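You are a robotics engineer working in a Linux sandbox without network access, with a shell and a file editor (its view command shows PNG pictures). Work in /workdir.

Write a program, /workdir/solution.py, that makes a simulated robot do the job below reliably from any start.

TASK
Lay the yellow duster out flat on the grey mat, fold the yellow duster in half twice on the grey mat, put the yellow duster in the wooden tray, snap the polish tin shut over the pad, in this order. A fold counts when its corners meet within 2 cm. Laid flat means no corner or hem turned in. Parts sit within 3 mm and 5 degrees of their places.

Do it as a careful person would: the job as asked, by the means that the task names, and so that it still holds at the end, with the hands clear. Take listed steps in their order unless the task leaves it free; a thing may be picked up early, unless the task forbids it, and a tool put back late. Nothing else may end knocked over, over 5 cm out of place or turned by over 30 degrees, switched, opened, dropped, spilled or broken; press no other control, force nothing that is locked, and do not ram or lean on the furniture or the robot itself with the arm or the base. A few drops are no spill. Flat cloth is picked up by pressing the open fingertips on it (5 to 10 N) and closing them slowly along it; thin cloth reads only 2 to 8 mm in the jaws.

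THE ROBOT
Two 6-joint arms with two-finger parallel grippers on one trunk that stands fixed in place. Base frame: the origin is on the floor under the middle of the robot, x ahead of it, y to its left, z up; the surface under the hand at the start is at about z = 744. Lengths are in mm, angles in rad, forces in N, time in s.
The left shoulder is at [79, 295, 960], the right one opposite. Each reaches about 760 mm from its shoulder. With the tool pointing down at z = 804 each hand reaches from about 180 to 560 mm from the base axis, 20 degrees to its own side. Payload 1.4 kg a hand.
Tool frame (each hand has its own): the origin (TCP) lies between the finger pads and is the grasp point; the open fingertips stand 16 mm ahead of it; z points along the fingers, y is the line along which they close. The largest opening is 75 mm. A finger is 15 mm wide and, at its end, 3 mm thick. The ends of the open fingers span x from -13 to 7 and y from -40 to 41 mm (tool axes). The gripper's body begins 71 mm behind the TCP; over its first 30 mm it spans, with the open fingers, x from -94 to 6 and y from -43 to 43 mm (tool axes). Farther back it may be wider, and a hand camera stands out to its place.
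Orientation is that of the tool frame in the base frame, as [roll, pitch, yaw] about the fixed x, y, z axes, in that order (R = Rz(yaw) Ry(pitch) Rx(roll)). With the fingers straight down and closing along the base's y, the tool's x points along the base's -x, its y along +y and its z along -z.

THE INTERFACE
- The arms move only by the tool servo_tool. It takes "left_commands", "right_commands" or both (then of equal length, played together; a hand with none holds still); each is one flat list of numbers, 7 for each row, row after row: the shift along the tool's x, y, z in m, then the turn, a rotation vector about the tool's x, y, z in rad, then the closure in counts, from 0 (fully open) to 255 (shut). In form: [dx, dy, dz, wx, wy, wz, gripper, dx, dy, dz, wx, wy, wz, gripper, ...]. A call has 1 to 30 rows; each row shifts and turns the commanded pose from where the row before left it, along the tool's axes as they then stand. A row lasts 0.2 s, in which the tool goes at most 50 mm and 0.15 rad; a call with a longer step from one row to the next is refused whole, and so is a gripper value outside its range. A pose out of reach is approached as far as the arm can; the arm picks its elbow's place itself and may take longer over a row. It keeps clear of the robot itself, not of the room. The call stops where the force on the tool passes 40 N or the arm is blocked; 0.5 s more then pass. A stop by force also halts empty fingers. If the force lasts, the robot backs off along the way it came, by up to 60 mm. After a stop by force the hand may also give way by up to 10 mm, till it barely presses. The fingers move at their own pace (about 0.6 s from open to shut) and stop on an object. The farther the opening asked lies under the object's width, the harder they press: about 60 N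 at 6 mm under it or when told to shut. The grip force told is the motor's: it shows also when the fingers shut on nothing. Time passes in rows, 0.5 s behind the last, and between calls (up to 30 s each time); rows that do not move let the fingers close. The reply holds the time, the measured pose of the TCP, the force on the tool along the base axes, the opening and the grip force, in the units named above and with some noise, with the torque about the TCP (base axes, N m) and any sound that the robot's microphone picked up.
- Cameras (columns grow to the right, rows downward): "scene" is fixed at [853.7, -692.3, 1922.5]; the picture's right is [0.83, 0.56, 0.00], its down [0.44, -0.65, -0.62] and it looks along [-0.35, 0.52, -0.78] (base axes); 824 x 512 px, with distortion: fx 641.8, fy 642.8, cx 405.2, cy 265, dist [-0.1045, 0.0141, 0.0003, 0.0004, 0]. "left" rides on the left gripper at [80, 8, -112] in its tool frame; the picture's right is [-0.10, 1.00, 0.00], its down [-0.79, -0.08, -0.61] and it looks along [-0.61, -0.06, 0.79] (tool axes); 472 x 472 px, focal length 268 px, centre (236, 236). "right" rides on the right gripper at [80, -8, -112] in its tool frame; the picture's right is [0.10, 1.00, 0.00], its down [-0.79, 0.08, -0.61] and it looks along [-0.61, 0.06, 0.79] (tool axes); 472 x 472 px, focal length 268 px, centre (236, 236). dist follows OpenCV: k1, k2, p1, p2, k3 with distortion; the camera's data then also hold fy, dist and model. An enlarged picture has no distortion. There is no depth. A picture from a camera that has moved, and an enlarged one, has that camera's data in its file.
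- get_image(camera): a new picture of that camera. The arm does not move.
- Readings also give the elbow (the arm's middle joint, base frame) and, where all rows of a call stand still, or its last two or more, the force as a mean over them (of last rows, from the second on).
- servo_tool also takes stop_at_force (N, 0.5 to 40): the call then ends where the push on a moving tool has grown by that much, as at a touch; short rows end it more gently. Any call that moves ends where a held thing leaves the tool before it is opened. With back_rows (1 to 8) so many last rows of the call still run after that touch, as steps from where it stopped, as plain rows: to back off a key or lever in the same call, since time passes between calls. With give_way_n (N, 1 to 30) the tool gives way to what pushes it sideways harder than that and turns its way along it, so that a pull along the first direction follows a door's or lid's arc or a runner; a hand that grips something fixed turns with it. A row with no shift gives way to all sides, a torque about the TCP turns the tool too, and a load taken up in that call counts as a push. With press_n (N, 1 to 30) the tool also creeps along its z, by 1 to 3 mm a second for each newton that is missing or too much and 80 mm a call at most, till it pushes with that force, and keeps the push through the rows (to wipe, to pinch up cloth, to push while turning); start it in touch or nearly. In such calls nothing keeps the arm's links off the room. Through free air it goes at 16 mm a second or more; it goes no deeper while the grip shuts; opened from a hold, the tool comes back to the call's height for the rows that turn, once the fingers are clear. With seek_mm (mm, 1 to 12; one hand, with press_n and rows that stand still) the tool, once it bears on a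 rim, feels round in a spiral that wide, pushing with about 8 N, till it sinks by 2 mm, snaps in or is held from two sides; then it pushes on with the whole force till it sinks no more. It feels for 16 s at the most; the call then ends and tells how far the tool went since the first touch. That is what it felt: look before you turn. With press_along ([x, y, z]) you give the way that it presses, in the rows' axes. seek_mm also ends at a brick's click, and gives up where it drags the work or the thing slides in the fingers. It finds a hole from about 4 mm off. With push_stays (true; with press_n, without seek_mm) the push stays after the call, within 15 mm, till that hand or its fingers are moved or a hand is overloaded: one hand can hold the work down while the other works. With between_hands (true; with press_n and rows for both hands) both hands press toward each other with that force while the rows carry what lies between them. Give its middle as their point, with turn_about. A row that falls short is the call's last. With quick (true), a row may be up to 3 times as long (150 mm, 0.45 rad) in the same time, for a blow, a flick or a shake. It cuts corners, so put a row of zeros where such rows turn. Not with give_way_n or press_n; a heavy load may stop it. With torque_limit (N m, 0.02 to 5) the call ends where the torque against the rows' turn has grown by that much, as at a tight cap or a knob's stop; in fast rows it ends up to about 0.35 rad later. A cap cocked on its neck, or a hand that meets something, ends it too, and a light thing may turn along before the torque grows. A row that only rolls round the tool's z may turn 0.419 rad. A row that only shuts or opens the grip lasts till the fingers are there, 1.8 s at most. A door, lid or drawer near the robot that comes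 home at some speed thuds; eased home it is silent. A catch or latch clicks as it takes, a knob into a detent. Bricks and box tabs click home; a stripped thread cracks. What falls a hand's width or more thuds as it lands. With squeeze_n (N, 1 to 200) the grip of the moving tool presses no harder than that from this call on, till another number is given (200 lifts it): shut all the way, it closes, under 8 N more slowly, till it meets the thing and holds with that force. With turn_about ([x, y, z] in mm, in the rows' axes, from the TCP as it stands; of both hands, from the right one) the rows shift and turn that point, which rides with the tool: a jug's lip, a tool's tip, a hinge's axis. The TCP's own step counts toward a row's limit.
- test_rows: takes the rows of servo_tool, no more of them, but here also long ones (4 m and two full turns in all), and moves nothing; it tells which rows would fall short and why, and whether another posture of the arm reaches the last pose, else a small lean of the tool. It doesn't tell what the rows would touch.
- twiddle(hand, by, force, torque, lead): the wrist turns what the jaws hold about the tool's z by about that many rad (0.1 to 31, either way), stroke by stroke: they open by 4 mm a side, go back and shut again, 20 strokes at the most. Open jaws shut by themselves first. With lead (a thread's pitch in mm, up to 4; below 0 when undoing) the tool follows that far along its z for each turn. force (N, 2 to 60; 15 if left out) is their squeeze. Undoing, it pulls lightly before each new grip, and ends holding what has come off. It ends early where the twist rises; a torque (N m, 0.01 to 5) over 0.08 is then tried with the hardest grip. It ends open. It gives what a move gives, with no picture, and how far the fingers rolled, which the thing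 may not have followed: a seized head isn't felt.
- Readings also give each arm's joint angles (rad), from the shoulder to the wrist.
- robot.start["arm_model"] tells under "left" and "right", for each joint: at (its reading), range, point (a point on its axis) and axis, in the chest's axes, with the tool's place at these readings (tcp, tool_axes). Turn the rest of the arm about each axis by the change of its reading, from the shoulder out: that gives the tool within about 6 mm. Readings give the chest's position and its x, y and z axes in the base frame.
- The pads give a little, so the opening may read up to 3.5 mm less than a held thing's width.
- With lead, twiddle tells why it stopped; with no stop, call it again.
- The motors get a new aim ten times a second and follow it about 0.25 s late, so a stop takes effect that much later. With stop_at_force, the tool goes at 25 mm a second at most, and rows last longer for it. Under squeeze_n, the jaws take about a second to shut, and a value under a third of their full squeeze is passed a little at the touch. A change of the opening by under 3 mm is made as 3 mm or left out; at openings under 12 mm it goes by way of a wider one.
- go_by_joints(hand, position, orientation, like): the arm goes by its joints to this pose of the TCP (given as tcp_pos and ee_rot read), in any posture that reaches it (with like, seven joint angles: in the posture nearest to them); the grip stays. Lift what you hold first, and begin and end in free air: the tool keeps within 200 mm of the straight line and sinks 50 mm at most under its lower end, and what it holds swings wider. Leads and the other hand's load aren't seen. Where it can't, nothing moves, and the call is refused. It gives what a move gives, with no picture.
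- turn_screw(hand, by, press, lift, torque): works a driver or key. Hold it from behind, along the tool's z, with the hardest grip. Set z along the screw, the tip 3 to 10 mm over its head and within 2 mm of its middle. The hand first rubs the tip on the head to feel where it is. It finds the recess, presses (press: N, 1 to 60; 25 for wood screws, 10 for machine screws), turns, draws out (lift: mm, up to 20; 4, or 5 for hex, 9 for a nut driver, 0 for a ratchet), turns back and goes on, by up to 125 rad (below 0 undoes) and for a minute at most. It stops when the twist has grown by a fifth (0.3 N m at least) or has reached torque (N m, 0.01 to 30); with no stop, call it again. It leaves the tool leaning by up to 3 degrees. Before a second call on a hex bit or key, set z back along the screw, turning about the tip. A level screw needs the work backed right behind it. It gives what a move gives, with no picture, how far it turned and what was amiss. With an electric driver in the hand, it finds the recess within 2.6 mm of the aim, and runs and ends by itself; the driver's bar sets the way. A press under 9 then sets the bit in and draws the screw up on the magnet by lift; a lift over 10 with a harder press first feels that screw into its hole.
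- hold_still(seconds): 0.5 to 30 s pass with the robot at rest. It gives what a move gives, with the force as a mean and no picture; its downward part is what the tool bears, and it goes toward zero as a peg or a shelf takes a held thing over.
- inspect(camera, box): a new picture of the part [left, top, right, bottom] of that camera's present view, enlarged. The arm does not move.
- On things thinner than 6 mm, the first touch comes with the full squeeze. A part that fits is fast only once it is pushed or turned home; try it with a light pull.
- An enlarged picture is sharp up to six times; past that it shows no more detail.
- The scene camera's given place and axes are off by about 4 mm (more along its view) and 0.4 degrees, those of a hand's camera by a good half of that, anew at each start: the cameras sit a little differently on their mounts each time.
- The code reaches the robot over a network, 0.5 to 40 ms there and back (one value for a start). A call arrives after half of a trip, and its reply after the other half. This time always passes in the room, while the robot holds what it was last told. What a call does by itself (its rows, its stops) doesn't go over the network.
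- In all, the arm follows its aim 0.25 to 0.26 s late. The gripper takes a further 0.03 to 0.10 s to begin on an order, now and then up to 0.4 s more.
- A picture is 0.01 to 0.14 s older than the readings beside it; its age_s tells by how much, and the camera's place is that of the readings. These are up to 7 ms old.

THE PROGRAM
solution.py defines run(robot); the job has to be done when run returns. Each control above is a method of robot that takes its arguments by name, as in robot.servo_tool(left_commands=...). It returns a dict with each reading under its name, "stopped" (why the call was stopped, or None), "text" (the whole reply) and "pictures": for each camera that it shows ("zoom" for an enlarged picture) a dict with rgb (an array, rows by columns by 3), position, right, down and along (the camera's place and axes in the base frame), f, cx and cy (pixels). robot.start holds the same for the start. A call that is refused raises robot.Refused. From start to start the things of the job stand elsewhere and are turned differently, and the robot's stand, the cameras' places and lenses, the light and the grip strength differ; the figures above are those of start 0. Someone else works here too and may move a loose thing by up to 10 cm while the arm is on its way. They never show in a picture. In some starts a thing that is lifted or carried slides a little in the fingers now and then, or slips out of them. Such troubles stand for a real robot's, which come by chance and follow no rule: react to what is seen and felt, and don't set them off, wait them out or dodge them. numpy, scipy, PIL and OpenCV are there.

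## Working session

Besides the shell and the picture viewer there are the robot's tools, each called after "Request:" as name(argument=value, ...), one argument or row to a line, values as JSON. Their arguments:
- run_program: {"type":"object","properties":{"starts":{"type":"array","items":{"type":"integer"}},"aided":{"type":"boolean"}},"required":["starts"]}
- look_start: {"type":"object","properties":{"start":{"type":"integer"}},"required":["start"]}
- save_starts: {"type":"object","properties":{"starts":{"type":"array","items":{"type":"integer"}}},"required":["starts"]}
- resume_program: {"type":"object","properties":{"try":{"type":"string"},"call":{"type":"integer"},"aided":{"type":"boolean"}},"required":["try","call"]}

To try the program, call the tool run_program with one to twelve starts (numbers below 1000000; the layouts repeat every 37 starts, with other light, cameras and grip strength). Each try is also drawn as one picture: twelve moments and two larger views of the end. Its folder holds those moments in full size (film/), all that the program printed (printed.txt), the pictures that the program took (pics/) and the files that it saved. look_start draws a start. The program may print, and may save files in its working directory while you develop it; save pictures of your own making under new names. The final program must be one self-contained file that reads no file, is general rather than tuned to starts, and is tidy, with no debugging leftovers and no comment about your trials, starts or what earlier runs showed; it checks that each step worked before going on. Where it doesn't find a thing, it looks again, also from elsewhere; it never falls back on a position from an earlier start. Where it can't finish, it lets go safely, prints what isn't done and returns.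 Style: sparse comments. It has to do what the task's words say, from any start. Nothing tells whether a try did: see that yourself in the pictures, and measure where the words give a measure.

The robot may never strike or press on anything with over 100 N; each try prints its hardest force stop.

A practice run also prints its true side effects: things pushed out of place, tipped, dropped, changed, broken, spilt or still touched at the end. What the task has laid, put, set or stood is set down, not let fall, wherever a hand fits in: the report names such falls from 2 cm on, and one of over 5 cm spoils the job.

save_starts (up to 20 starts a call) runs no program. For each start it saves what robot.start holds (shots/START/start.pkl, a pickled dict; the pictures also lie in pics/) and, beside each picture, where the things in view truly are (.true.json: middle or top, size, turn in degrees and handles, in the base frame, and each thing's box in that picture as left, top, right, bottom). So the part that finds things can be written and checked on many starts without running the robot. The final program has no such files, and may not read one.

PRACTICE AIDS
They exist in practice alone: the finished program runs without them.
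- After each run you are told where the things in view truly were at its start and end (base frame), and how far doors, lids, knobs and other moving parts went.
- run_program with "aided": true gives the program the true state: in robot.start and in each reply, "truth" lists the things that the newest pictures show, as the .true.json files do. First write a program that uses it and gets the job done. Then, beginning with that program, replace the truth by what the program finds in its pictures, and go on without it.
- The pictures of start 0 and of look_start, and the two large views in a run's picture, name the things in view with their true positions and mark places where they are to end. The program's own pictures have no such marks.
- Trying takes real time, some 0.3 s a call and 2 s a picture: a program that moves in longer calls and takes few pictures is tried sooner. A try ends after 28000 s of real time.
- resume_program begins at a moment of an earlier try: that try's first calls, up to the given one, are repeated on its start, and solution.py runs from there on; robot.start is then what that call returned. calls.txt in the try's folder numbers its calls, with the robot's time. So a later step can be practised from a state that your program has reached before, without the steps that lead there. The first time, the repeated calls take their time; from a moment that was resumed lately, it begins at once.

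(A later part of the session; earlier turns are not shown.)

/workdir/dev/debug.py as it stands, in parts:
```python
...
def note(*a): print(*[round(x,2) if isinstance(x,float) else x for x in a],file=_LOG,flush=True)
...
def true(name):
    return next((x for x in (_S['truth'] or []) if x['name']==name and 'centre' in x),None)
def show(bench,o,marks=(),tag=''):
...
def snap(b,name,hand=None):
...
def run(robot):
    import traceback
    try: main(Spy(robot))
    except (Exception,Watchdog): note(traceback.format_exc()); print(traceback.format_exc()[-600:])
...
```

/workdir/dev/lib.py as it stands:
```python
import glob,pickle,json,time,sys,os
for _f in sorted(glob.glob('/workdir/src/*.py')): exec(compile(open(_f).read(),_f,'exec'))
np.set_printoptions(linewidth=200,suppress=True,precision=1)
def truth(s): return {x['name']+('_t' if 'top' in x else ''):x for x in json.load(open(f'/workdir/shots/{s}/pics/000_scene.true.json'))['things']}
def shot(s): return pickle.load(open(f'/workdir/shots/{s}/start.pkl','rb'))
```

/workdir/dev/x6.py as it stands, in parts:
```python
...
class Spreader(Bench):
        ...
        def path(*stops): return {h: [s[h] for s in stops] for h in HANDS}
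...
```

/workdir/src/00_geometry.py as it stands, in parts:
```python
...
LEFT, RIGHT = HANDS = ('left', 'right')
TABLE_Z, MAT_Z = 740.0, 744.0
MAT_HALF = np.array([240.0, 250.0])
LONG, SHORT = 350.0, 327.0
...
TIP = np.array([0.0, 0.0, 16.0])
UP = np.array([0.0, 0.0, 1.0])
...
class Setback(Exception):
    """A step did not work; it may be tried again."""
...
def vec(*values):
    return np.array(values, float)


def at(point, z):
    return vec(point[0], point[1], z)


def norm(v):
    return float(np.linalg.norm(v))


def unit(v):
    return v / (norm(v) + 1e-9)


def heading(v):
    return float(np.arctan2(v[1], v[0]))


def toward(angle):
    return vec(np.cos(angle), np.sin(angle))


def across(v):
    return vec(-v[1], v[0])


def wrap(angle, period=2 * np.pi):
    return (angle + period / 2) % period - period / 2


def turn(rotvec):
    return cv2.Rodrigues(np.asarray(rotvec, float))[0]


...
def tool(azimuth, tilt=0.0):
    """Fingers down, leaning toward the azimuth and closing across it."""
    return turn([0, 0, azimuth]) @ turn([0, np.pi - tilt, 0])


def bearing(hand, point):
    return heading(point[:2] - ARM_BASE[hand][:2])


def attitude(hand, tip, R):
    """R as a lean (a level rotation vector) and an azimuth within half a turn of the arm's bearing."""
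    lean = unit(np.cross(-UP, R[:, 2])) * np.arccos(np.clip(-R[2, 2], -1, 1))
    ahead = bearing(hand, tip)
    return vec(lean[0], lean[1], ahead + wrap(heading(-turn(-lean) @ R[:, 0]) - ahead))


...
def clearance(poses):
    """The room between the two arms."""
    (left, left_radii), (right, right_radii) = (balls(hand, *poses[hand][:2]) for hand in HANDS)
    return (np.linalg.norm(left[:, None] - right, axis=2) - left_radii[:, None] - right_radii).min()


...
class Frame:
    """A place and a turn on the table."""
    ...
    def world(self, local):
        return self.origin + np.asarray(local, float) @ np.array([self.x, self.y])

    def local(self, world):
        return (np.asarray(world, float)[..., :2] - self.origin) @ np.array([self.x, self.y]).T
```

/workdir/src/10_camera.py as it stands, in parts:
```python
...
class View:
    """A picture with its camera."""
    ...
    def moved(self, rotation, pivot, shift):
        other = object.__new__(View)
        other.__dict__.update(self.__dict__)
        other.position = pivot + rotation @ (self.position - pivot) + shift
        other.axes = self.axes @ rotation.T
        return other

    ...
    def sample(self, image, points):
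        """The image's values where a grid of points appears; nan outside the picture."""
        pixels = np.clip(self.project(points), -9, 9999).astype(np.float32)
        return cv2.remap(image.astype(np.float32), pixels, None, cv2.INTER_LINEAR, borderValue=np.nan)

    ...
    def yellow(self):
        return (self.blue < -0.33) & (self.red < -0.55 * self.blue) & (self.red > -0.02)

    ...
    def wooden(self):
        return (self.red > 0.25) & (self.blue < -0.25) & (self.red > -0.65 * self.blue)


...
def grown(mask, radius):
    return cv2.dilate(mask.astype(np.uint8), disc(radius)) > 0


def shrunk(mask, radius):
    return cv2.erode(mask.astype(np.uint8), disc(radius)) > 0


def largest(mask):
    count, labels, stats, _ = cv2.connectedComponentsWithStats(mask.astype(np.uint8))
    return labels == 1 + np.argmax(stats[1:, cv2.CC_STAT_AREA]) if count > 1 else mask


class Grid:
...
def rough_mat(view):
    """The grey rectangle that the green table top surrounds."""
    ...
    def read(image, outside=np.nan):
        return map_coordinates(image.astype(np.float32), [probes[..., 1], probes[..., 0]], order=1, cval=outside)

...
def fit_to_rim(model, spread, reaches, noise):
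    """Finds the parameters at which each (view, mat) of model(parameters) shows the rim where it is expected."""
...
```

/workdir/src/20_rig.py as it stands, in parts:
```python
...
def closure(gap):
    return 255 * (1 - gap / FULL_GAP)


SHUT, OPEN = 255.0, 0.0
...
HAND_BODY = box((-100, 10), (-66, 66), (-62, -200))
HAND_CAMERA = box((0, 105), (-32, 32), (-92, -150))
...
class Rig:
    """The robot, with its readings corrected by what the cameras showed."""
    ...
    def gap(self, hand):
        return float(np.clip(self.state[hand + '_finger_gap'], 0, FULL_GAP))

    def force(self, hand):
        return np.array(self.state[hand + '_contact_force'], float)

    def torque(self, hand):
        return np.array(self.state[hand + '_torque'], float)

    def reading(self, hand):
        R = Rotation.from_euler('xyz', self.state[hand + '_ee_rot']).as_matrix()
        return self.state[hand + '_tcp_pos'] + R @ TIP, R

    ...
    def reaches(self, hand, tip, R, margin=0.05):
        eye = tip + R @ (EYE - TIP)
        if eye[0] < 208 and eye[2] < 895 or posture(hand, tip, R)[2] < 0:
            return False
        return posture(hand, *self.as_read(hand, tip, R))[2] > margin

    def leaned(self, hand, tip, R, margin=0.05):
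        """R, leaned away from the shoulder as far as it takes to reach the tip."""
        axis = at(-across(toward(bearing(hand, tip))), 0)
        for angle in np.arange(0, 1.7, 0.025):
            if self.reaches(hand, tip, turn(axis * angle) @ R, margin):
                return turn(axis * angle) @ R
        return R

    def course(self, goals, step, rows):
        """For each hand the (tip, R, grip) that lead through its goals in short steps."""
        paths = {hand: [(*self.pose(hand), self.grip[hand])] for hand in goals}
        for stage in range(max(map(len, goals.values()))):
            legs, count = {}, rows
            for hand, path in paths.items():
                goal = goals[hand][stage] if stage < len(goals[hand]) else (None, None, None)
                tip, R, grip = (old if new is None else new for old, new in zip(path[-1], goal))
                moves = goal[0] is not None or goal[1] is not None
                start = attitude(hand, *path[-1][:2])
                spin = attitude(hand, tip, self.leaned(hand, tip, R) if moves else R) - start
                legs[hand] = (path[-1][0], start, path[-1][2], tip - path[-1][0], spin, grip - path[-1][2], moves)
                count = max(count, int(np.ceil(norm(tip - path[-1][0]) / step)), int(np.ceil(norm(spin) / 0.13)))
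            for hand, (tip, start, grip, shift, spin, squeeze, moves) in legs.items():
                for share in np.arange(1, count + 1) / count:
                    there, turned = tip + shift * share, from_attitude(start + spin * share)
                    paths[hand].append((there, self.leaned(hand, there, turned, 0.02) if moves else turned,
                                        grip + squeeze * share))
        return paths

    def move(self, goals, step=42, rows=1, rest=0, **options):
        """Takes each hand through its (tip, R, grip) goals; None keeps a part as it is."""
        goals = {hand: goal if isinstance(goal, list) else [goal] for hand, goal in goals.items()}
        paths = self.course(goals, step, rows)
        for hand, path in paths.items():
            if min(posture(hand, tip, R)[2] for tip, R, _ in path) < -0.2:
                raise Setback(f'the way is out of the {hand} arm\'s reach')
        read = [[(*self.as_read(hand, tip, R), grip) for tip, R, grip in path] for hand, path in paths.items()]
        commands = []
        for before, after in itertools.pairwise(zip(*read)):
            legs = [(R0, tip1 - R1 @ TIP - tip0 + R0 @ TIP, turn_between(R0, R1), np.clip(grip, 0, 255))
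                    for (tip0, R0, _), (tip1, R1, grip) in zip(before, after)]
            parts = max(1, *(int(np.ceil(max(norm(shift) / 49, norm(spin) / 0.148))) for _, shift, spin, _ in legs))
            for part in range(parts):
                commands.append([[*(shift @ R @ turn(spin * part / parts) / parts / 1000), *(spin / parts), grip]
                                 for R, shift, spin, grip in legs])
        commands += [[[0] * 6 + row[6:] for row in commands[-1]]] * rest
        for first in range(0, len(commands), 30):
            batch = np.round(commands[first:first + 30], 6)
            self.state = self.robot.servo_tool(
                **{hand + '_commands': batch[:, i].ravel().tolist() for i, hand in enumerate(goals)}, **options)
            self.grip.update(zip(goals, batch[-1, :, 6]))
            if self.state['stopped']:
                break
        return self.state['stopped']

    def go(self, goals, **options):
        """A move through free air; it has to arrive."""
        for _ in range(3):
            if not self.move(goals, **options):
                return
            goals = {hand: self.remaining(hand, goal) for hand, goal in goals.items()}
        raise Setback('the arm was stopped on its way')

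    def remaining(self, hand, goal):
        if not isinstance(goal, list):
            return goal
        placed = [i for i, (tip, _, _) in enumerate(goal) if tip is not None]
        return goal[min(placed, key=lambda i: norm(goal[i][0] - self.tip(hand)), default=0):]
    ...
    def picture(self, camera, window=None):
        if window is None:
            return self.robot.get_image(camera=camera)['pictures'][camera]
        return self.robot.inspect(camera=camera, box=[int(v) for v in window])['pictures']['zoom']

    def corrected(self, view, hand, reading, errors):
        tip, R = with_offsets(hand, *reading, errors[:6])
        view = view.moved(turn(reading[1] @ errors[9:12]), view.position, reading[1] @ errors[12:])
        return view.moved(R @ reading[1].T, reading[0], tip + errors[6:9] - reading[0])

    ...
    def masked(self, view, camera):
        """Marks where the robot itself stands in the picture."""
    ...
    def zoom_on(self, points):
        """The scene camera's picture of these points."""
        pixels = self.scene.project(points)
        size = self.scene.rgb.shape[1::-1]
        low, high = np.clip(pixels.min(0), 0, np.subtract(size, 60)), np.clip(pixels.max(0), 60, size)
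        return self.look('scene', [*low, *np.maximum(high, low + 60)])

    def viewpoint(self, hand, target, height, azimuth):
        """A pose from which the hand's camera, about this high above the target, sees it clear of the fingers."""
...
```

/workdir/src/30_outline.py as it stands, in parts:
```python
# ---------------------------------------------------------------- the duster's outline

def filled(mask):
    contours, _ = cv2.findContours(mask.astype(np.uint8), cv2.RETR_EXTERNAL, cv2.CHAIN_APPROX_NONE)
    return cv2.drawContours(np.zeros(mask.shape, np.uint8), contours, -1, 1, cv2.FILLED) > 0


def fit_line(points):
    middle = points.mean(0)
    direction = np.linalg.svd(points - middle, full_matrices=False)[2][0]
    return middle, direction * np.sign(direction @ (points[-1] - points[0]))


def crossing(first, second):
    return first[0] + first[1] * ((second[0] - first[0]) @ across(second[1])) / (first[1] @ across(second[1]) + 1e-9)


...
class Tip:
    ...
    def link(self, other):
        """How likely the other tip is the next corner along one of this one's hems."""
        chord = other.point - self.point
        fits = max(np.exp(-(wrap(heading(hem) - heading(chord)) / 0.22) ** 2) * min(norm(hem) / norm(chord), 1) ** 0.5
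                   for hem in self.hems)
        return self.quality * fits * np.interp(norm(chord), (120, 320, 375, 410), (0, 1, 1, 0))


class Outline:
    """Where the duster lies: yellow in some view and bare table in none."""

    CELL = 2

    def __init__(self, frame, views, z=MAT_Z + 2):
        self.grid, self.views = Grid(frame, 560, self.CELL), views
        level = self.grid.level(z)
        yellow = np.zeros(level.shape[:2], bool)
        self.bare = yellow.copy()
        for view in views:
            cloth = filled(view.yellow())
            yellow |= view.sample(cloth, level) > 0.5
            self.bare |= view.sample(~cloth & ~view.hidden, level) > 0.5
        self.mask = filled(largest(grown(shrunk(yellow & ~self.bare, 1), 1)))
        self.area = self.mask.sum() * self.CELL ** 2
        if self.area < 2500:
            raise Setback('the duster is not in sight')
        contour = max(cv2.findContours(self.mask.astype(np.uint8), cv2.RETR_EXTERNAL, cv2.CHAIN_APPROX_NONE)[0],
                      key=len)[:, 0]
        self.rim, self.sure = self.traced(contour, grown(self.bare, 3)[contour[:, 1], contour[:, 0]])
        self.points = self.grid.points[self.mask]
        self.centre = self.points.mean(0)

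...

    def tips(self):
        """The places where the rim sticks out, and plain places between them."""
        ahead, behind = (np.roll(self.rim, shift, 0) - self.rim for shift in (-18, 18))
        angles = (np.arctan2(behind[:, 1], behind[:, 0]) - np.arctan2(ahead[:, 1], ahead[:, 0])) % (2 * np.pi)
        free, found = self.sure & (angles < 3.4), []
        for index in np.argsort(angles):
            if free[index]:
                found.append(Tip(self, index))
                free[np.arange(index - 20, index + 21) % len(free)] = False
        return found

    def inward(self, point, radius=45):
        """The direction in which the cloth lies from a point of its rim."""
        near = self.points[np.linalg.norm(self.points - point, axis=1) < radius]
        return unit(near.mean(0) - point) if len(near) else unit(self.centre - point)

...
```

View /workdir/view/a.jpg

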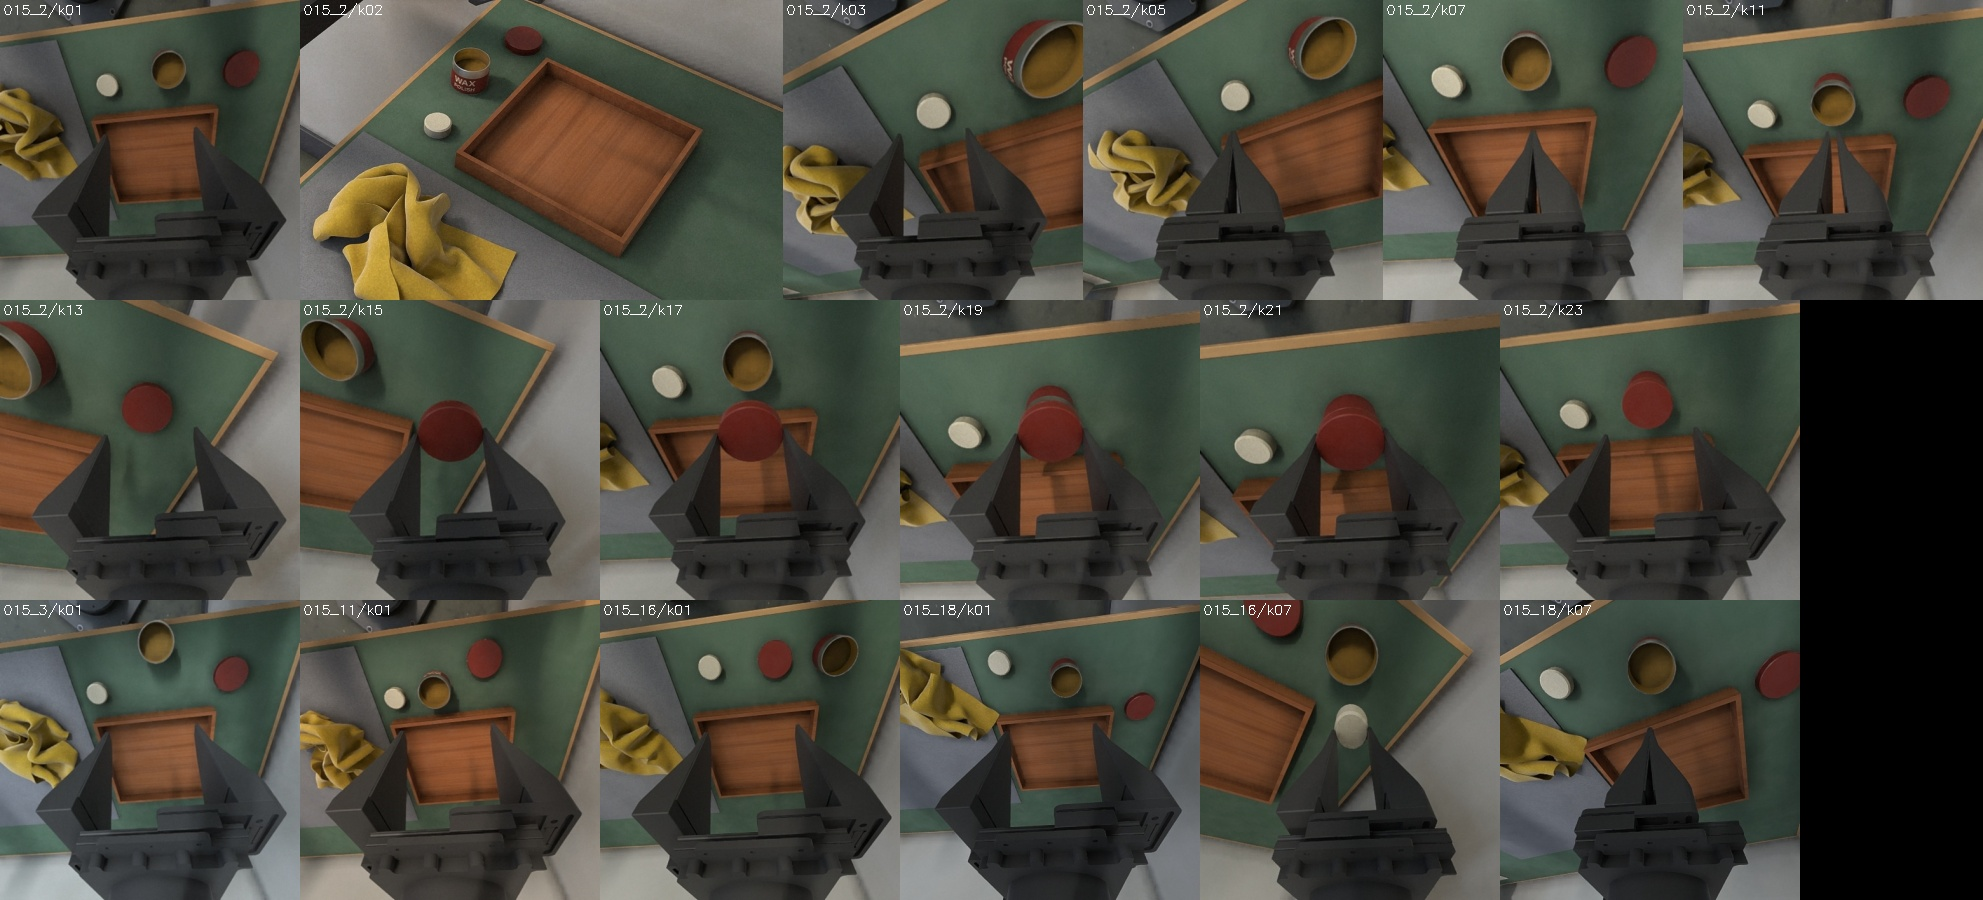

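```bash
cd /workdir; cp -r src dev/src_old; python3 - <<'E'
import re
def sub(f,a,b):
    s=open(f).read(); assert s.count(a)==1,(f,a,s.count(a)); open(f,'w').write(s.replace(a,b))
f='src/20_rig.py'
sub(f,"    def course(self, goals, step, rows):","    def course(self, goals, step, rows, pace):")
sub(f,"count = max(count, int(np.ceil(norm(tip - path[-1][0]) / step)), int(np.ceil(norm(spin) / 0.13)))",
      "count = max(count, int(np.ceil(max(norm(tip - path[-1][0]) / step, norm(spin) / 0.13) / pace)))")
sub(f,"        paths = self.course(goals, step, rows)\n","        pace = 3 if options.get('quick') else 1\n        paths = self.course(goals, step, rows, pace)\n")
sub(f,"            parts = max(1, *(int(np.ceil(max(norm(shift) / 49, norm(spin) / 0.148))) for _, shift, spin, _ in legs))",
      "            size = max(max(norm(shift) / 49, norm(spin) / 0.148) for _, shift, spin, _ in legs)\n            parts = max(1, int(np.ceil(size / pace)))")
sub(f,'''        for _ in range(3):
            if not self.move(goals, **options):
                return
            goals = {hand: self.remaining(hand, goal) for hand, goal in goals.items()}
        raise Setback('the arm was stopped on its way')

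    def remaining(self, hand, goal):
        if not isinstance(goal, list):
            return goal
        placed''','''        goals = {hand: goal if isinstance(goal, list) else [goal] for hand, goal in goals.items()}
        ends = {hand: goal[-1][0] for hand, goal in goals.items() if goal[-1][0] is not None}
        for _ in range(3):
            stopped = self.move(goals, **options)
            if not stopped and all(norm(self.tip(hand) - end) < 30 for hand, end in ends.items()):
                return
            goals = {hand: self.remaining(hand, goal) for hand, goal in goals.items()}
        raise Setback('the arm was stopped on its way')

    def remaining(self, hand, goal):
        placed''')
f='src/10_camera.py'
sub(f,'''        return (self.red > 0.25) & (self.blue < -0.25) & (self.red > -0.65 * self.blue)
''','''        return (self.red > 0.22) & (self.red > -0.65 * self.blue) & (self.red < -2 * self.blue)

    def crimson(self):
        return (self.red > 0.3) & (self.red > -2 * self.blue)

    def cream(self):
        green = self.green()
        table = np.median(self.light[green]) if green.any() else np.inf
        return (self.red > -0.08) & (self.red < 0.22) & (self.blue > -0.33) & (self.light > table + 0.3)
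''')
f='src/30_outline.py'
s=open(f).read()
s=s[:s.index("    def inward(self, point")].rstrip()+'''


class Rectangle:
    """The four straight edges that fit an outline; the corners run anticlockwise from the near left one."""

    def __init__(self, outline, frame):
        rim = outline.rim
        corners = cv2.boxPoints(cv2.minAreaRect(rim.astype(np.float32))).astype(float)
        angles = [(heading(corner - corners.mean(0)) - frame.yaw - np.pi / 2) % (2 * np.pi) for corner in corners]
        corners = corners[np.argsort(angles)]
        for slack in (30, 12, 6):
            lines = []
            for start, end in zip(corners, np.roll(corners, -1, 0)):
                along, off = ((rim - start) @ np.c_[unit(end - start), across(unit(end - start))]).T
                near = (abs(along / norm(end - start) - 0.5) < 0.42) & (abs(off) < slack)
                lines.append(fit_line(rim[near]) if near.sum() > 10 else (start, unit(end - start)))
            corners = np.array([crossing(lines[i - 1], lines[i]) for i in range(4)])
        self.corners, self.centre = corners, corners.mean(0)
        self.edges = np.roll(corners, -1, 0) - corners
        self.lengths = np.linalg.norm(self.edges, axis=1)
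        self.width, self.depth = self.lengths[0::2].mean(), self.lengths[1::2].mean()
        self.yaw = heading(self.edges[1] - self.edges[3])
        border = np.vstack([corner + np.outer(np.linspace(0, 1, 60), edge) for corner, edge in zip(corners, self.edges)])
        apart = np.linalg.norm(border[:, None] - rim, axis=2)
        self.dent = max(apart.min(0).max(), apart.min(1).max())

    def misfit(self, first, second):
        """How far the edges are from having these two lengths in turn."""
        return min(abs(self.lengths - sides).max() for sides in ([first, second] * 2, [second, first] * 2))

    def middle(self, edge):
        """An edge's middle and the direction along it."""
        return self.corners[edge] + self.edges[edge] / 2, unit(self.edges[edge])
'''
s=s.replace('''    """Where the duster lies: yellow in some view and bare table in none."""''','''    """Where a thing lies: of its colour in some view and of another in none."""''')
s=s.replace("def __init__(self, frame, views, z=MAT_Z + 2):","def __init__(self, frame, views, colour=View.yellow, z=MAT_Z + 2, thinnest=1):")
s=s.replace('''        yellow = np.zeros(level.shape[:2], bool)
        self.bare = yellow.copy()
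        for view in views:
            cloth = filled(view.yellow())
            yellow |= view.sample(cloth, level) > 0.5
            self.bare |= view.sample(~cloth & ~view.hidden, level) > 0.5
        self.mask = filled(largest(grown(shrunk(yellow & ~self.bare, 1), 1)))
''','''        seen, bare = np.zeros((2, *level.shape[:2]), bool)
        for view in views:
            thing = filled(colour(view))
            seen |= view.sample(thing, level) > 0.5
            bare |= view.sample(~thing & ~view.hidden, level) > 0.5
        self.mask = filled(largest(grown(shrunk(seen & ~bare, thinnest), thinnest)))
''')
s=s.replace("grown(self.bare, 3)","grown(bare, 3)").replace("raise Setback('the duster is not in sight')","raise Setback('it is not in sight')")
s=s.replace("# ---------------------------------------------------------------- the duster's outline","# ---------------------------------------------------------------- outlines")
s=s.replace('''    def tips(self):''','''    def strayed(self, other):
        """How far most of the rim lies from the other outline's."""
        rim = self.rim[self.sure] if self.sure.any() else self.rim
        return np.median(np.linalg.norm(rim[::4, None] - other.rim, axis=2).min(1))

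    def tips(self):''')
open(f,'w').write(s+'\n\n')
E
rm src/40_job.py
cat > src/40_bench.py <<'E'
# ---------------------------------------------------------------- the workplace

ARM_SPREAD = vec(*[0.03] * 6, *[6] * 3, *[0.004] * 3, *[2] * 3)
PARKED = {LEFT: (vec(330, 330, 1040), tool(0, 0.2), OPEN), RIGHT: (vec(330, -330, 1040), tool(0, 0.2), OPEN)}
STAY = (None, None, None)


class Bench:
    """The robot at the table, and where the mat lies."""

    def __init__(self, robot):
        self.rig = Rig(robot)
        self.mat = self.work = None

    def find_mat(self):
        rig = self.rig
        for attempt in range(3):
            view = rig.masked(View(rig.picture('scene')), 'scene')
            rough = rough_mat(view)

            def model(x):
                return [(view.moved(turn(x[:3]), view.position, x[3:6]), Frame(rough.origin + x[6:8], rough.yaw + x[8]))]

            fit, support = fit_to_rim(model, vec(*[0.005] * 3, *[4] * 3, 30, 30, 0.1), (14, 6, 3), 0.5)
            if support >= 25:
                rig.scene_error, self.mat = fit[:6], model(fit)[0][1]
                self.work = Frame((0, 0), self.mat.yaw)
                return
            rig.go({hand: (tip + [-70, 0, 60 * attempt], R, grip) for hand, (tip, R, grip) in PARKED.items()})
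        raise Setback('the grey mat is not in sight')

    def calibrate(self):
        """Learns how each arm's readings are off, from several views of the mat's edges."""
        rig = self.rig
        tours = {LEFT: [(170, 200, 300, 0.4), (-20, 250, 240, -0.3), (60, 330, 380, 0.2), (100, 150, 400, -0.3)],
                 RIGHT: [(170, -190, 300, -0.3), (-80, -220, 240, 0.4), (130, 130, 330, 0.0), (60, -150, 420, 0.2)]}
        seen = {hand: [] for hand in HANDS}
        for stops in zip(*tours.values()):
            goals = {}
            for hand, (x, y, height, swing) in zip(tours, stops):
                target = at(self.mat.world((x, y)), MAT_Z)
                goals[hand] = (*rig.viewpoint(hand, target, height, bearing(hand, target) + swing), OPEN)
            rig.move(goals, rest=1)
            for hand in HANDS:
                seen[hand].append((rig.masked(View(rig.picture(hand)), hand), rig.reading(hand)))
        for hand in HANDS:
            def model(x):
                return [(rig.corrected(view, hand, reading, x), self.mat) for view, reading in seen[hand]]

            errors, support = fit_to_rim(model, ARM_SPREAD, (36, 16, 6, 3), 0.7)
            note('calibrated', hand, np.degrees(errors[:6]), errors[6:9], np.degrees(errors[9:12]), errors[12:], support)
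            if support < 80:
                raise Setback("the mat's edges are not in sight")
            rig.errors[hand] = errors

    def on_mat(self, points, margin=0):
        return (abs(self.mat.local(points)) < MAT_HALF - margin).all()

    def clears(self, tip, R):
        """Whether the hand keeps off the mat and off what stands beside it."""
        parts = tip + (np.vstack([HAND_BODY, HAND_CAMERA]) - TIP) @ R.T
        side = self.mat.local(parts)[:, 1]
        return (parts[:, 2] - MAT_Z > np.select([side > MAT_HALF[1] + 15, side < -MAT_HALF[1] - 55], [42, 155], 8)).all()

    def overlook(self, hand, point, height=420):
        target = at(point, MAT_Z)
        return (*self.rig.viewpoint(hand, target, height, bearing(hand, target) / 2), OPEN)

    def scene_view(self, xs=(-300, 300), ys=(-290, 520)):
        return self.rig.zoom_on([at(self.mat.world(corner), MAT_Z) for corner in itertools.product(xs, ys)])

    def press(self, hand, goal=STAY, rows=5, force=8, **options):
        """Presses straight down while the rows run."""
        down = [round(float(v), 3) for v in -UP @ self.rig.pose(hand)[1]]
        return self.rig.move({hand: goal}, rows=rows, press_n=force, press_along=down, **options)

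    def touch(self, hand, force=8):
        """Sinks until the fingertips bear on something, and tells at what height."""
        for _ in range(4):
            before = self.rig.tip(hand)[2]
            self.press(hand, force=force)
            if self.rig.force(hand)[2] > force / 2 or abs(self.rig.tip(hand)[2] - before) < 1:
                break
        return self.rig.tip(hand)[2]

    def park(self, hands=HANDS):
        rig = self.rig
        rig.go({hand: [(at(rig.tip(hand), max(rig.tip(hand)[2], 900)), None, None), PARKED[hand]] for hand in hands})


E
cat > src/50_hands.py <<'E'
# ---------------------------------------------------------------- pinching and carrying cloth

class Pinch:
    """Where the inner fingertip bears, the way to the outer one and the gap between them.

    The inner fingertip stays in its place as they close, unless the pinch is even.
    """

    def __init__(self, inner, out, gap, even=False):
        self.out, self.gap = out, gap
        self.centre = inner + out * gap / 2
        self.slide = 0 if even else gap / 2


def tip_pinch(tip, other=None):
    """A corner is pinched along the hem that leads to the other point; any other tip across the rim."""
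    if other is None or tip.quality < 0.55:
        return Pinch(tip.point + 48 * tip.inward, -tip.inward, 44)
    sign = 1 if across(tip.inward) @ (other - tip.point) > 0 else -1
    along, side = (toward(heading(tip.inward) + way * sign * tip.angle / 2) for way in (1, -1))
    return Pinch(tip.point + 8 * side + 32 * along, -along, 40)


def crease_pinch(rectangle, edge, inset, out):
    """A pinch astride the middle of an edge; its outer fingertip lies toward out."""
    middle, along = rectangle.middle(edge)
    out = along * np.sign(along @ out)
    return Pinch(middle + inset * across(along) - 18 * out, out, 36, even=True)


class Hands:
    """The two hands at work on cloth."""

    def __init__(self, bench):
        self.bench, self.rig = bench, bench.rig
        self.outer = {}

    def pose_for(self, hand, pinch, near=None, play=0.45):
        """A pose with both fingertips on the mat, or None."""
        rig, tip = self.rig, at(pinch.centre, MAT_Z)
        square = heading(pinch.out) + np.pi / 2
        near = bearing(hand, tip) / 2 if near is None else near

        def cost(flip, swing, tilt):
            return 1.5 * abs(swing) + abs(tilt - 0.1) + 0.5 * abs(wrap(square + flip + swing - near))

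        options = itertools.product((0, np.pi), np.linspace(-play, play, 7), np.arange(-0.5, 0.66, 0.05))
        for flip, swing, tilt in sorted(options, key=lambda option: cost(*option)):
            R = tool(square + flip + swing, tilt)
            if rig.reaches(hand, tip, R) and rig.reaches(hand, tip + 60 * UP, R, 0.02) and self.bench.clears(tip, R):
                return tip + at(toward(square + flip + swing), 0) * np.clip(40 * tilt, -4, 4), R
        return None

    def hover(self, poses):
        self.rig.go({hand: [(tip + 130 * UP, R, OPEN), (tip + 70 * UP, R, OPEN)] for hand, (tip, R) in poses.items()},
                    rest=1)

    def holds(self, hand):
        return self.rig.grip[hand] > 250 and self.rig.gap(hand) > 0.4

    def level(self, hand, gap):
        """Rocks the hand until both fingertips bear alike."""
        rig, last = self.rig, 0
        for _ in range(5):
            R = rig.pose(hand)[1]
            uneven = 1000 * rig.torque(hand) @ R[:, 0] / max(rig.force(hand)[2], 6) / (gap / 2 + 3)
            if abs(uneven) < 0.5:
                return
            crossed = last * uneven < 0
            self.bench.press(hand, (None, R @ turn([np.sign(uneven) * (0.011 if crossed else 0.022), 0, 0]), None), rows=2)
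            if crossed:
                return
            last = uneven

    def nip(self, hand, pinch, pose):
        """Presses the open fingertips on the cloth and closes them along it."""
        rig = self.rig
        tip, R = pose
        for height in (30, 5):
            rig.move({hand: (tip + height * UP, R, closure(pinch.gap))}, step=30)
        self.bench.touch(hand)
        self.level(hand, pinch.gap)
        closing = rig.pose(hand)[1][:, 1]
        self.outer[hand] = np.sign(closing[:2] @ pinch.out)
        err = rig.tip(hand) - tip #dev
        self.bench.press(hand, (rig.tip(hand) - at(closing, 0) * self.outer[hand] * pinch.slide, None, SHUT), rows=7)
        if rig.grip[hand] < SHUT or rig.gap(hand) > 4:
            rig.move({hand: (None, None, SHUT)})
        note('NIP', hand, '=>', rig.gap(hand), 'at', tip[:2], 'err', err, 'att', attitude(hand, tip, R) * 57.3)
        return self.holds(hand)

    def lift(self, hands, height):
        self.rig.go({hand: (at(self.rig.tip(hand), MAT_Z + height), None, None) for hand in hands})
        self.confirm(hands)

    def confirm(self, hands):
        if not all(map(self.holds, hands)):
            raise Setback('the duster slipped out of the fingers')

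    def stretch(self, most, step=20):
        """Draws the right hand away from the left one until the cloth is taut; tells their distance."""
        rig = self.rig
        for _ in range(24):
            self.confirm(HANDS)
            span = rig.tip(RIGHT) - rig.tip(LEFT)
            pull = (rig.force(LEFT) - rig.force(RIGHT)) @ unit(span) / 2
            if pull > 3 or norm(span) > most:
                break
            rig.move({RIGHT: (rig.tip(RIGHT) + (step if pull < 1.3 else step / 2) * unit(span), None, None)})
        note('stretch', norm(span), float(pull))
        return norm(span) - 2 * max(pull - 1, 0)

    def carry(self, stance, stops, **options):
        """Takes the hands through (x, y, height) in the work frame; stance holds each one's (offset, R)."""
        work = self.bench.work
        self.rig.go({hand: [(at(work.world(vec(x, y) + offset), MAT_Z + height), R, None) for x, y, height in stops]
                     for hand, (offset, R) in stance.items()}, **options)
        self.confirm(stance)

    def set_down(self, hands, gap=40, shift=20):
        """Lets go on the table; the outer fingertip gives way to the cloth."""
        rig = self.rig
        rig.move({hand: STAY for hand in hands}, rows=4, press_n=4)
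        outward = {hand: at(rig.pose(hand)[1][:, 1], 0) * self.outer[hand] for hand in hands}
        rig.move({hand: (rig.tip(hand) + shift * outward[hand], None, closure(gap)) for hand in hands}, rows=6, press_n=4)
        note('opened', *[rig.tip(h) for h in hands])
        rig.move({hand: (rig.tip(hand) - 90 * rig.pose(hand)[1][:, 2], None, None) for hand in hands})

    def give_back(self):
        """Lowers whatever cloth is still held onto the mat, and lets go."""
        rig = self.rig
        holding = [hand for hand in HANDS if self.holds(hand)]
        for hand in set(HANDS) - set(holding):
            rig.move({hand: (None, None, closure(max(rig.gap(hand), 30)))})
            self.bench.park([hand])
        if holding:
            middle = np.mean([rig.tip(hand) for hand in holding], axis=0)
            place = at(self.bench.mat.world(np.clip(self.bench.mat.local(middle), -100, 100)), middle[2])
            place[0] = np.clip(place[0], 380, 520)
            if middle[2] < MAT_Z + 25:
                place = middle
            over = {hand: rig.tip(hand) + place - middle for hand in holding}
            rig.move({hand: [(tip, None, None), (at(tip, MAT_Z + 10), None, None)] for hand, tip in over.items()})
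            rig.move({hand: (None, None, closure(40)) for hand in holding}, rows=3)
            rig.move({hand: (rig.tip(hand) + 100 * UP, None, None) for hand in holding})


E
cat > src/60_duster.py <<'E'
# ---------------------------------------------------------------- the duster

NEAR_EDGE, RIGHT_EDGE, FAR_EDGE, LEFT_EDGE = range(4)
TRAY_SIDE, TRAY_INSIDE, TRAY_RIM = 240.0, 226.0, 770.0


class Duster:
    """Spreading, folding and stowing the duster. Places are in the work frame, which is square with the mat."""

    def __init__(self, bench):
        self.bench, self.rig, self.hands = bench, bench.rig, Hands(bench)
        self.mat_x, self.mat_y = bench.work.local(bench.mat.origin)
        self.near = self.mat_x - MAT_HALF[0]
        self.front = np.clip(305, self.near + 14, self.near + 120)
        self.chance = np.random.default_rng(0)

    def look(self, hands, scene=True):
        views = [self.bench.scene_view()] * scene + [self.rig.look(hand) for hand in hands]
        result = Outline(self.bench.mat, views)
        show(self.bench, result)
        return result

    def survey(self, scene=True, x=170, y=55):
        spots = {hand: self.bench.work.world((self.front + x, self.mat_y + y + side)) for hand, side in zip(HANDS, (110, -110))}
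        self.rig.go({hand: self.bench.overlook(hand, spot) for hand, spot in spots.items()}, rest=1)
        return self.look(HANDS, scene)

    def approach(self, poses, outline):
        """Hovers over the poses and makes sure that the duster still lies as it did."""
        self.hands.hover(poses)
        close = self.look(poses)
        if close.strayed(outline) > 12:
            raise Setback('the duster has been moved')
        return close

    def stance(self, span):
        """The hands side by side, each turned as the line between them is."""
        rig, work = self.rig, self.bench.work
        turned = wrap(work.yaw + np.pi / 2 - heading(rig.tip(LEFT) - rig.tip(RIGHT)))
        return {hand: (vec(0, side * span / 2), tool(np.clip(attitude(hand, *rig.pose(hand))[2] + turned, *limits)))
                for hand, side, limits in ((LEFT, 1, (-1.7, 1.0)), (RIGHT, -1, (-1.6, 1.7)))}

    # spreading

    def spread(self, rounds):
        """Hangs the duster from two tips and trails it over the mat, to and fro, until it lies flat."""
        held_hem, in_a_row = None, 0
        for count in range(rounds):
            outline = self.survey()
            shape = Rectangle(outline, self.bench.work)
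            if outline.area > 0.85 * LONG * SHORT:
                outline = Outline(self.bench.mat, outline.views[1:])
                shape = Rectangle(outline, self.bench.work)
            note('SURVEY', count, 'lengths', shape.lengths, 'dent', float(shape.dent), 'area', float(outline.area / LONG / SHORT), 'yaw', shape.yaw * 57.3)
            if shape.dent < 8 and shape.misfit(LONG, SHORT) < 10 and self.bench.on_mat(shape.corners, -4):
                return outline
            tips = [tip for tip in outline.tips() if self.bench.on_mat(tip.point + 15 * tip.inward, (8, 15))]
            if held_hem is not None and not (in_a_row == 1 and shape.dent > 8):
                for tip in tips:
                    if abs(self.bench.work.local(tip.point)[0] - held_hem) < 70:
                        tip.quality *= 0.6
            try:
                pair = self.choose_pair(tips, 0.04 * max(count - 4, 0))
                held_hem, in_full = self.trail(pair, outline) if pair else self.fetch(outline, tips)
                in_a_row = in_a_row + 1 if in_full else 0
            except Setback as setback:
                note('SETBACK', setback)
                self.hands.give_back()
                held_hem, in_a_row = None, 0
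        raise Setback('the duster does not lie flat')

    def choose_pair(self, tips, whim):
        """The two tips that most likely are neighbouring corners and that the hands can take together."""
        def merit(pair):
            left, right = pair
            line = left.point - right.point
            return (left.quality + right.quality + left.link(right) + right.link(left) + 0.5 * min(norm(line) / 340, 1)
                    + 0.1 * unit(line)[1] + self.chance.normal(0, whim))

        def uncrossed(left, right):
            ahead, aside = left.point - right.point
            return np.hypot(ahead, aside) > 170 and aside > (60 if ahead < 0 else -0.15 * ahead)

        pairs = [pair for pair in itertools.permutations(tips, 2) if uncrossed(*pair)]
        for left, right in sorted(pairs, key=merit, reverse=True)[:30]:
            for others in ((right.point, left.point), (None, None)):
                choice = dict(zip(HANDS, zip((left, right), others)))
                poses = {hand: self.hands.pose_for(hand, tip_pinch(*aim)) for hand, aim in choice.items()}
                if all(poses.values()) and clearance(poses) > 35:
                    note('pair', left.point, right.point, 'q', float(left.quality), float(right.quality), 'links', float(left.link(right)), float(right.link(left)), 'clear', float(clearance(poses)), others[0] is not None)
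                    return choice
        return None

    def take_tips(self, choice, outline):
        """Pinches each hand's (tip, other point) where a close look shows it."""
        rig, hands = self.rig, self.hands
        poses = {hand: hands.pose_for(hand, tip_pinch(*aim)) for hand, aim in choice.items()}
        close = self.approach(poses, outline)
        for hand, (tip, other) in choice.items():
            for attempt in range(3):
                seen = min(close.tips() + [tip], key=lambda found: norm(found.point - tip.point) + 30 * (found is tip))
                seen.quality = tip.quality
                pinch = tip_pinch(seen, other if attempt < 2 else None)
                pose = hands.pose_for(hand, pinch, attitude(hand, *rig.pose(hand))[2]) or poses[hand]
                if hands.nip(hand, pinch, pose):
                    break
                rig.move({hand: [(rig.tip(hand) + 20 * UP, None, None), (pose[0] + 70 * UP, None, OPEN)]}, rest=1)
                close = self.look([hand])
            else:
                raise Setback('the fingers do not catch the duster')
        hands.lift(choice, 70)

    def trail(self, choice, outline):
        """Lays the duster so that it trails on the side it left the fingers; tells where the held hem lies."""
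        rig, hands, front = self.rig, self.hands, self.front
        left, right = (tip for tip, _ in choice.values())
        beyond = (outline.centre - left.point) @ across(right.point - left.point) > 0
        corners = min(left.quality, right.quality) > 0.62 and left.link(right) + right.link(left) > 0.8
        self.take_tips(choice, outline)
        span = norm(rig.tip(LEFT) - rig.tip(RIGHT))
        stance = self.stance(span - 5)
        hands.carry(stance, [(500, self.mat_y + min(55, 225 - span / 2), 380)])
        span = hands.stretch(450)
        snap(self, 'taut')
        stance = {hand: (unit(offset) * span / 2, R) for hand, (offset, R) in stance.items()}
        y = self.mat_y + min(55, 222 - span / 2)
        in_full = beyond and corners and span < 375
        fling = variant('fling', (True, False)) if in_full else None #dev
        note('LAY', 'full' if in_full else 'toward' if beyond else 'away', fling)
        if in_full and fling:
            hands.carry(stance, [(500, y, 405)], rest=2)
            hands.carry(stance, [(x, y, h) for x, h in ((590, 410), (675, 410), (715, 395), (680, 320), (590, 220), (500, 150))], quick=True)
            stops = [(front + 50, 40), (front + 22, 12), (front + 8, 6)]
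        elif in_full:
            stops = [(725, 385), (695, 335), (540, 215), (front + 50, 50), (front + 22, 14), (front + 8, 6)]
        elif beyond:
            stops = [(700, 390), (670, 335), (500, 205), (305, 120), (max(front, 330) + 25, 10)]
        else:
            stops = [(320, 390), (345, 340), (500, 220), (645, 145), (575, 10)]
        hands.carry(stance, [(x, y, height) for x, height in stops], step=40)
        hands.set_down(HANDS)
        return stops[-1][0], in_full

    def fetch(self, outline, tips):
        """Draws the duster to where both hands can get at it."""
        rig, hands = self.rig, self.hands
        shift = self.bench.work.world((max(self.front, 330) + 130, self.mat_y + 40)) - outline.centre
        way = unit(shift) if norm(shift) > 40 else -self.bench.work.y
        aims = [(hand, tip) for tip in tips or outline.tips() for hand in HANDS if hands.pose_for(hand, tip_pinch(tip))]
        if not aims:
            raise Setback('the duster is out of reach')
        hand, tip = max(aims, key=lambda aim: aim[1].point @ way + 60 * ((aim[0] == RIGHT) == (way[1] < 0)))
        note('FETCH', hand, tip.point, shift)
        self.bench.park(set(HANDS) - {hand})
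        self.take_tips({hand: (tip, None)}, outline)
        end = self.bench.mat.local(rig.tip(hand)[:2] + shift + 80 * way)
        end = self.bench.mat.world(np.clip(end, -190, 190))
        end[0] = np.clip(end[0], 340, 580)
        rig.go({hand: [(at(end, MAT_Z + height), None, None) for height in (70, 10)]})
        hands.set_down([hand])
        return None, False

    # folding

    def fold_once(self, outline):
        """Lifts the duster by the middles of its sides and trails both halves away from the crease."""
        rig, hands, work = self.rig, self.hands, self.bench.work
        flat = Rectangle(outline, work)
        pinches = {LEFT: crease_pinch(flat, LEFT_EDGE, 11, -work.x), RIGHT: crease_pinch(flat, RIGHT_EDGE, 11, -work.x)}
        poses = {hand: hands.pose_for(hand, pinch, play=0.4) for hand, pinch in pinches.items()}
        if not all(poses.values()):
            raise Setback("the duster's sides are out of reach")
        self.approach(poses, outline)
        for hand in HANDS:
            hands.nip(hand, pinches[hand], poses[hand])
        hands.lift(HANDS, 70)
        y = np.clip(-150, self.mat_y - 15, self.mat_y + 55)
        span = norm(rig.tip(LEFT) - rig.tip(RIGHT))
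        stance = {hand: (offset, tool(work.yaw + np.pi / 2 * np.sign(wrap(attitude(hand, *poses[hand])[2] - work.yaw))))
                  for hand, (offset, _) in self.stance(span).items()}
        hands.lift(HANDS, 205)
        span = hands.stretch(span + 25, 10)
        snap(self, 'half')
        stance = {hand: (unit(offset) * span / 2, R) for hand, (offset, R) in stance.items()}
        crease = max(self.near + 12, 345)
        stops = [(645, 205), (620, 160), (560, 135), (crease + 70, 40), (crease + 35, 14), (crease + 16, 6)]
        hands.carry(stance, [(x, y, height) for x, height in stops], step=36)
        hands.set_down(HANDS, 36, 16)
        outline = self.survey(False, crease + 85 - self.front, y - self.mat_y)
        strip = Rectangle(outline, work)
        note('STRIP', 'lengths', strip.lengths, 'dent', float(strip.dent), 'flat was', flat.lengths, measure())
        if strip.dent > 14 or abs(strip.lengths - [flat.width, flat.depth / 2] * 2).max() > 14:
            raise Setback('the first fold is not neat')
        return outline

    def fold_twice(self, outline):
        """Lifts the strip by the middles of its long edges and trails both halves to the right of the crease."""
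        rig, hands, work = self.rig, self.hands, self.bench.work
        strip = Rectangle(outline, work)
        near, far = crease_pinch(strip, NEAR_EDGE, 10, work.y), crease_pinch(strip, FAR_EDGE, variant('inset', (16, 24)), work.y)
        left = at(near.centre + 4 * toward(strip.yaw), MAT_Z), tool(strip.yaw, 0.52)
        right = at(far.centre, MAT_Z), self.rig.leaned(RIGHT, at(far.centre, MAT_Z), tool(strip.yaw + 0.25))
        self.bench.park([RIGHT])
        self.approach({LEFT: left}, outline)
        hands.nip(LEFT, near, left)
        hands.confirm([LEFT])
        aside = turn(at(toward(strip.yaw), 0) * -0.42) @ left[1]
        rig.move({LEFT: (rig.tip(LEFT) + 12 * UP, aside, None)})
        rig.go({RIGHT: [(right[0] + [0, -120, 130], right[1], OPEN), (right[0] + [0, -30, 50], right[1], closure(far.gap))]})
        hands.nip(RIGHT, far, right)
        snap(self, 'far', RIGHT)
        hands.lift(HANDS, 70)
        hands.lift(HANDS, 215)
        snap(self, 'quarter')
        span = norm((rig.tip(RIGHT) - rig.tip(LEFT))[:2]) + 3
        square = turn([0, 0, work.yaw - strip.yaw])
        stance = {LEFT: (vec(0, 0), square @ aside), RIGHT: (vec(span, 0), square @ right[1])}
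        x, y = work.local(near.centre)[0], np.clip(-40, self.mat_y + 30, self.mat_y + 200)
        stops = [(-240, 215), (-220, 168), (-170, 140), (-55, 40), (-20, 14), (0, 6)]
        hands.carry(stance, [(x, y + side, height) for side, height in stops], step=36)
        hands.set_down(HANDS, 36, 16)
        self.bench.park([RIGHT])
        rig.go({LEFT: self.bench.overlook(LEFT, work.world((x + 75, y - 70)), 340)}, rest=1)
        outline = self.look([LEFT], False)
        pack = Rectangle(outline, work)
        note('PACK', 'lengths', pack.lengths, 'dent', float(pack.dent), 'strip was', strip.lengths, measure())
        if pack.dent > 16 or abs(pack.lengths - [strip.width / 2, strip.depth] * 2).max() > 16:
            raise Setback('the second fold is not neat')
        return outline

    # stowing

    def find_tray(self):
        bench, rig = self.bench, self.rig
        for spot in ((0, 400), (-60, 330), (40, 470)):
            rig.go({LEFT: bench.overlook(LEFT, bench.mat.world(spot), 440)}, rest=1)
            tray = self.tray_in([rig.look(LEFT), bench.scene_view()])
            if tray:
                return tray
        raise Setback('the wooden tray is not in sight')

    def tray_in(self, views):
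        """The tray's frame, or None."""
        try:
            outline = Outline(Frame(self.bench.mat.world((0, 300)), self.bench.mat.yaw), views, View.wooden, TRAY_RIM - 3, 3)
        except Setback:
            return None
        shape = Rectangle(outline, self.bench.work)
        note('TRAY', shape.centre, shape.lengths, float(shape.dent), true('wooden tray'))
        return Frame(shape.centre, shape.yaw) if shape.misfit(TRAY_SIDE, TRAY_SIDE) < 25 else None

    def stow(self, outline):
        """Takes the folded duster by its crease and trails it over the tray's rim."""
        rig, hands, bench = self.rig, self.hands, self.bench
        pack = Rectangle(outline, bench.work)
        tray = self.find_tray()
        middle, along = pack.middle(LEFT_EDGE)
        pinch = Pinch(middle + 32 * across(along), -across(along), 44)
        pose = hands.pose_for(LEFT, pinch)
        if not pose:
            raise Setback('the folded duster is out of reach')
        self.approach({LEFT: pose}, outline)
        hands.nip(LEFT, pinch, pose)
        how = variant('stow', ('low', 'mid', 'hang')) #dev
        hands.lift([LEFT], 50)
        snap(self, how)
        tray = self.tray_in([bench.scene_view()]) or tray
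        stops = {'low': [(-165, 55), (-120, 75), (55, 75), (72, 10)], 'mid': [(-165, 110), (-120, 120), (35, 110), (62, 50), (72, 10)],
                 'hang': [(-165, 215), (-100, 215), (-75, 165), (20, 90), (58, 40), (72, 10)]}[how]
        rig.go({LEFT: [(at(tray.world((0, y)), MAT_Z + height), tool(tray.yaw), None) for y, height in stops]}, step=30)
        hands.confirm([LEFT])
        hands.set_down([LEFT], 30, 6)
        rig.go({LEFT: bench.overlook(LEFT, tray.origin, 380)}, rest=1)
        outline = self.look([LEFT], False)
        tray = self.tray_in(outline.views) or tray
        pack = Rectangle(outline, tray)
        note('STOWED', 'lengths', pack.lengths, 'dent', float(pack.dent), 'reach', tray.local(outline.rim).min(0), tray.local(outline.rim).max(0), measure())


E
python3 - <<'E'
import pickle,glob,sys
exec(open('/workdir/dev/lib.py').read())
def load(f):
    d=pickle.load(open(f,'rb')); v=View(dict(rgb=d['rgb'],position=d['position'],right=d['axes'][0],down=d['axes'][1],along=d['axes'][2],f=d['focal'][0],fy=d['focal'][1],cx=d['centre'][0]+.5,cy=d['centre'][1]+.5)); v.hidden=d['hidden']; return v,d
rows=[]
for s in (2,3,11,16,18):
    r=[]
    for k in (1,2,3,7,11,17):
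        v,d=load(f'/workdir/runs/015_start{s}/k{k:02d}.pkl'); im=v.rgb[...,::-1]//3
        for m,c in ((v.green(),(0,110,0)),(v.yellow(),(0,220,220)),(v.wooden(),(30,90,150)),(v.crimson(),(0,0,255)),(v.cream(),(255,255,255))): im[m]=c
        r.append(cv2.resize(im,(250,250),interpolation=cv2.INTER_AREA))
    rows.append(np.hstack(r))
cv2.imwrite('/workdir/view/a.jpg',np.vstack(rows))
E
```

```text
(no output)
```

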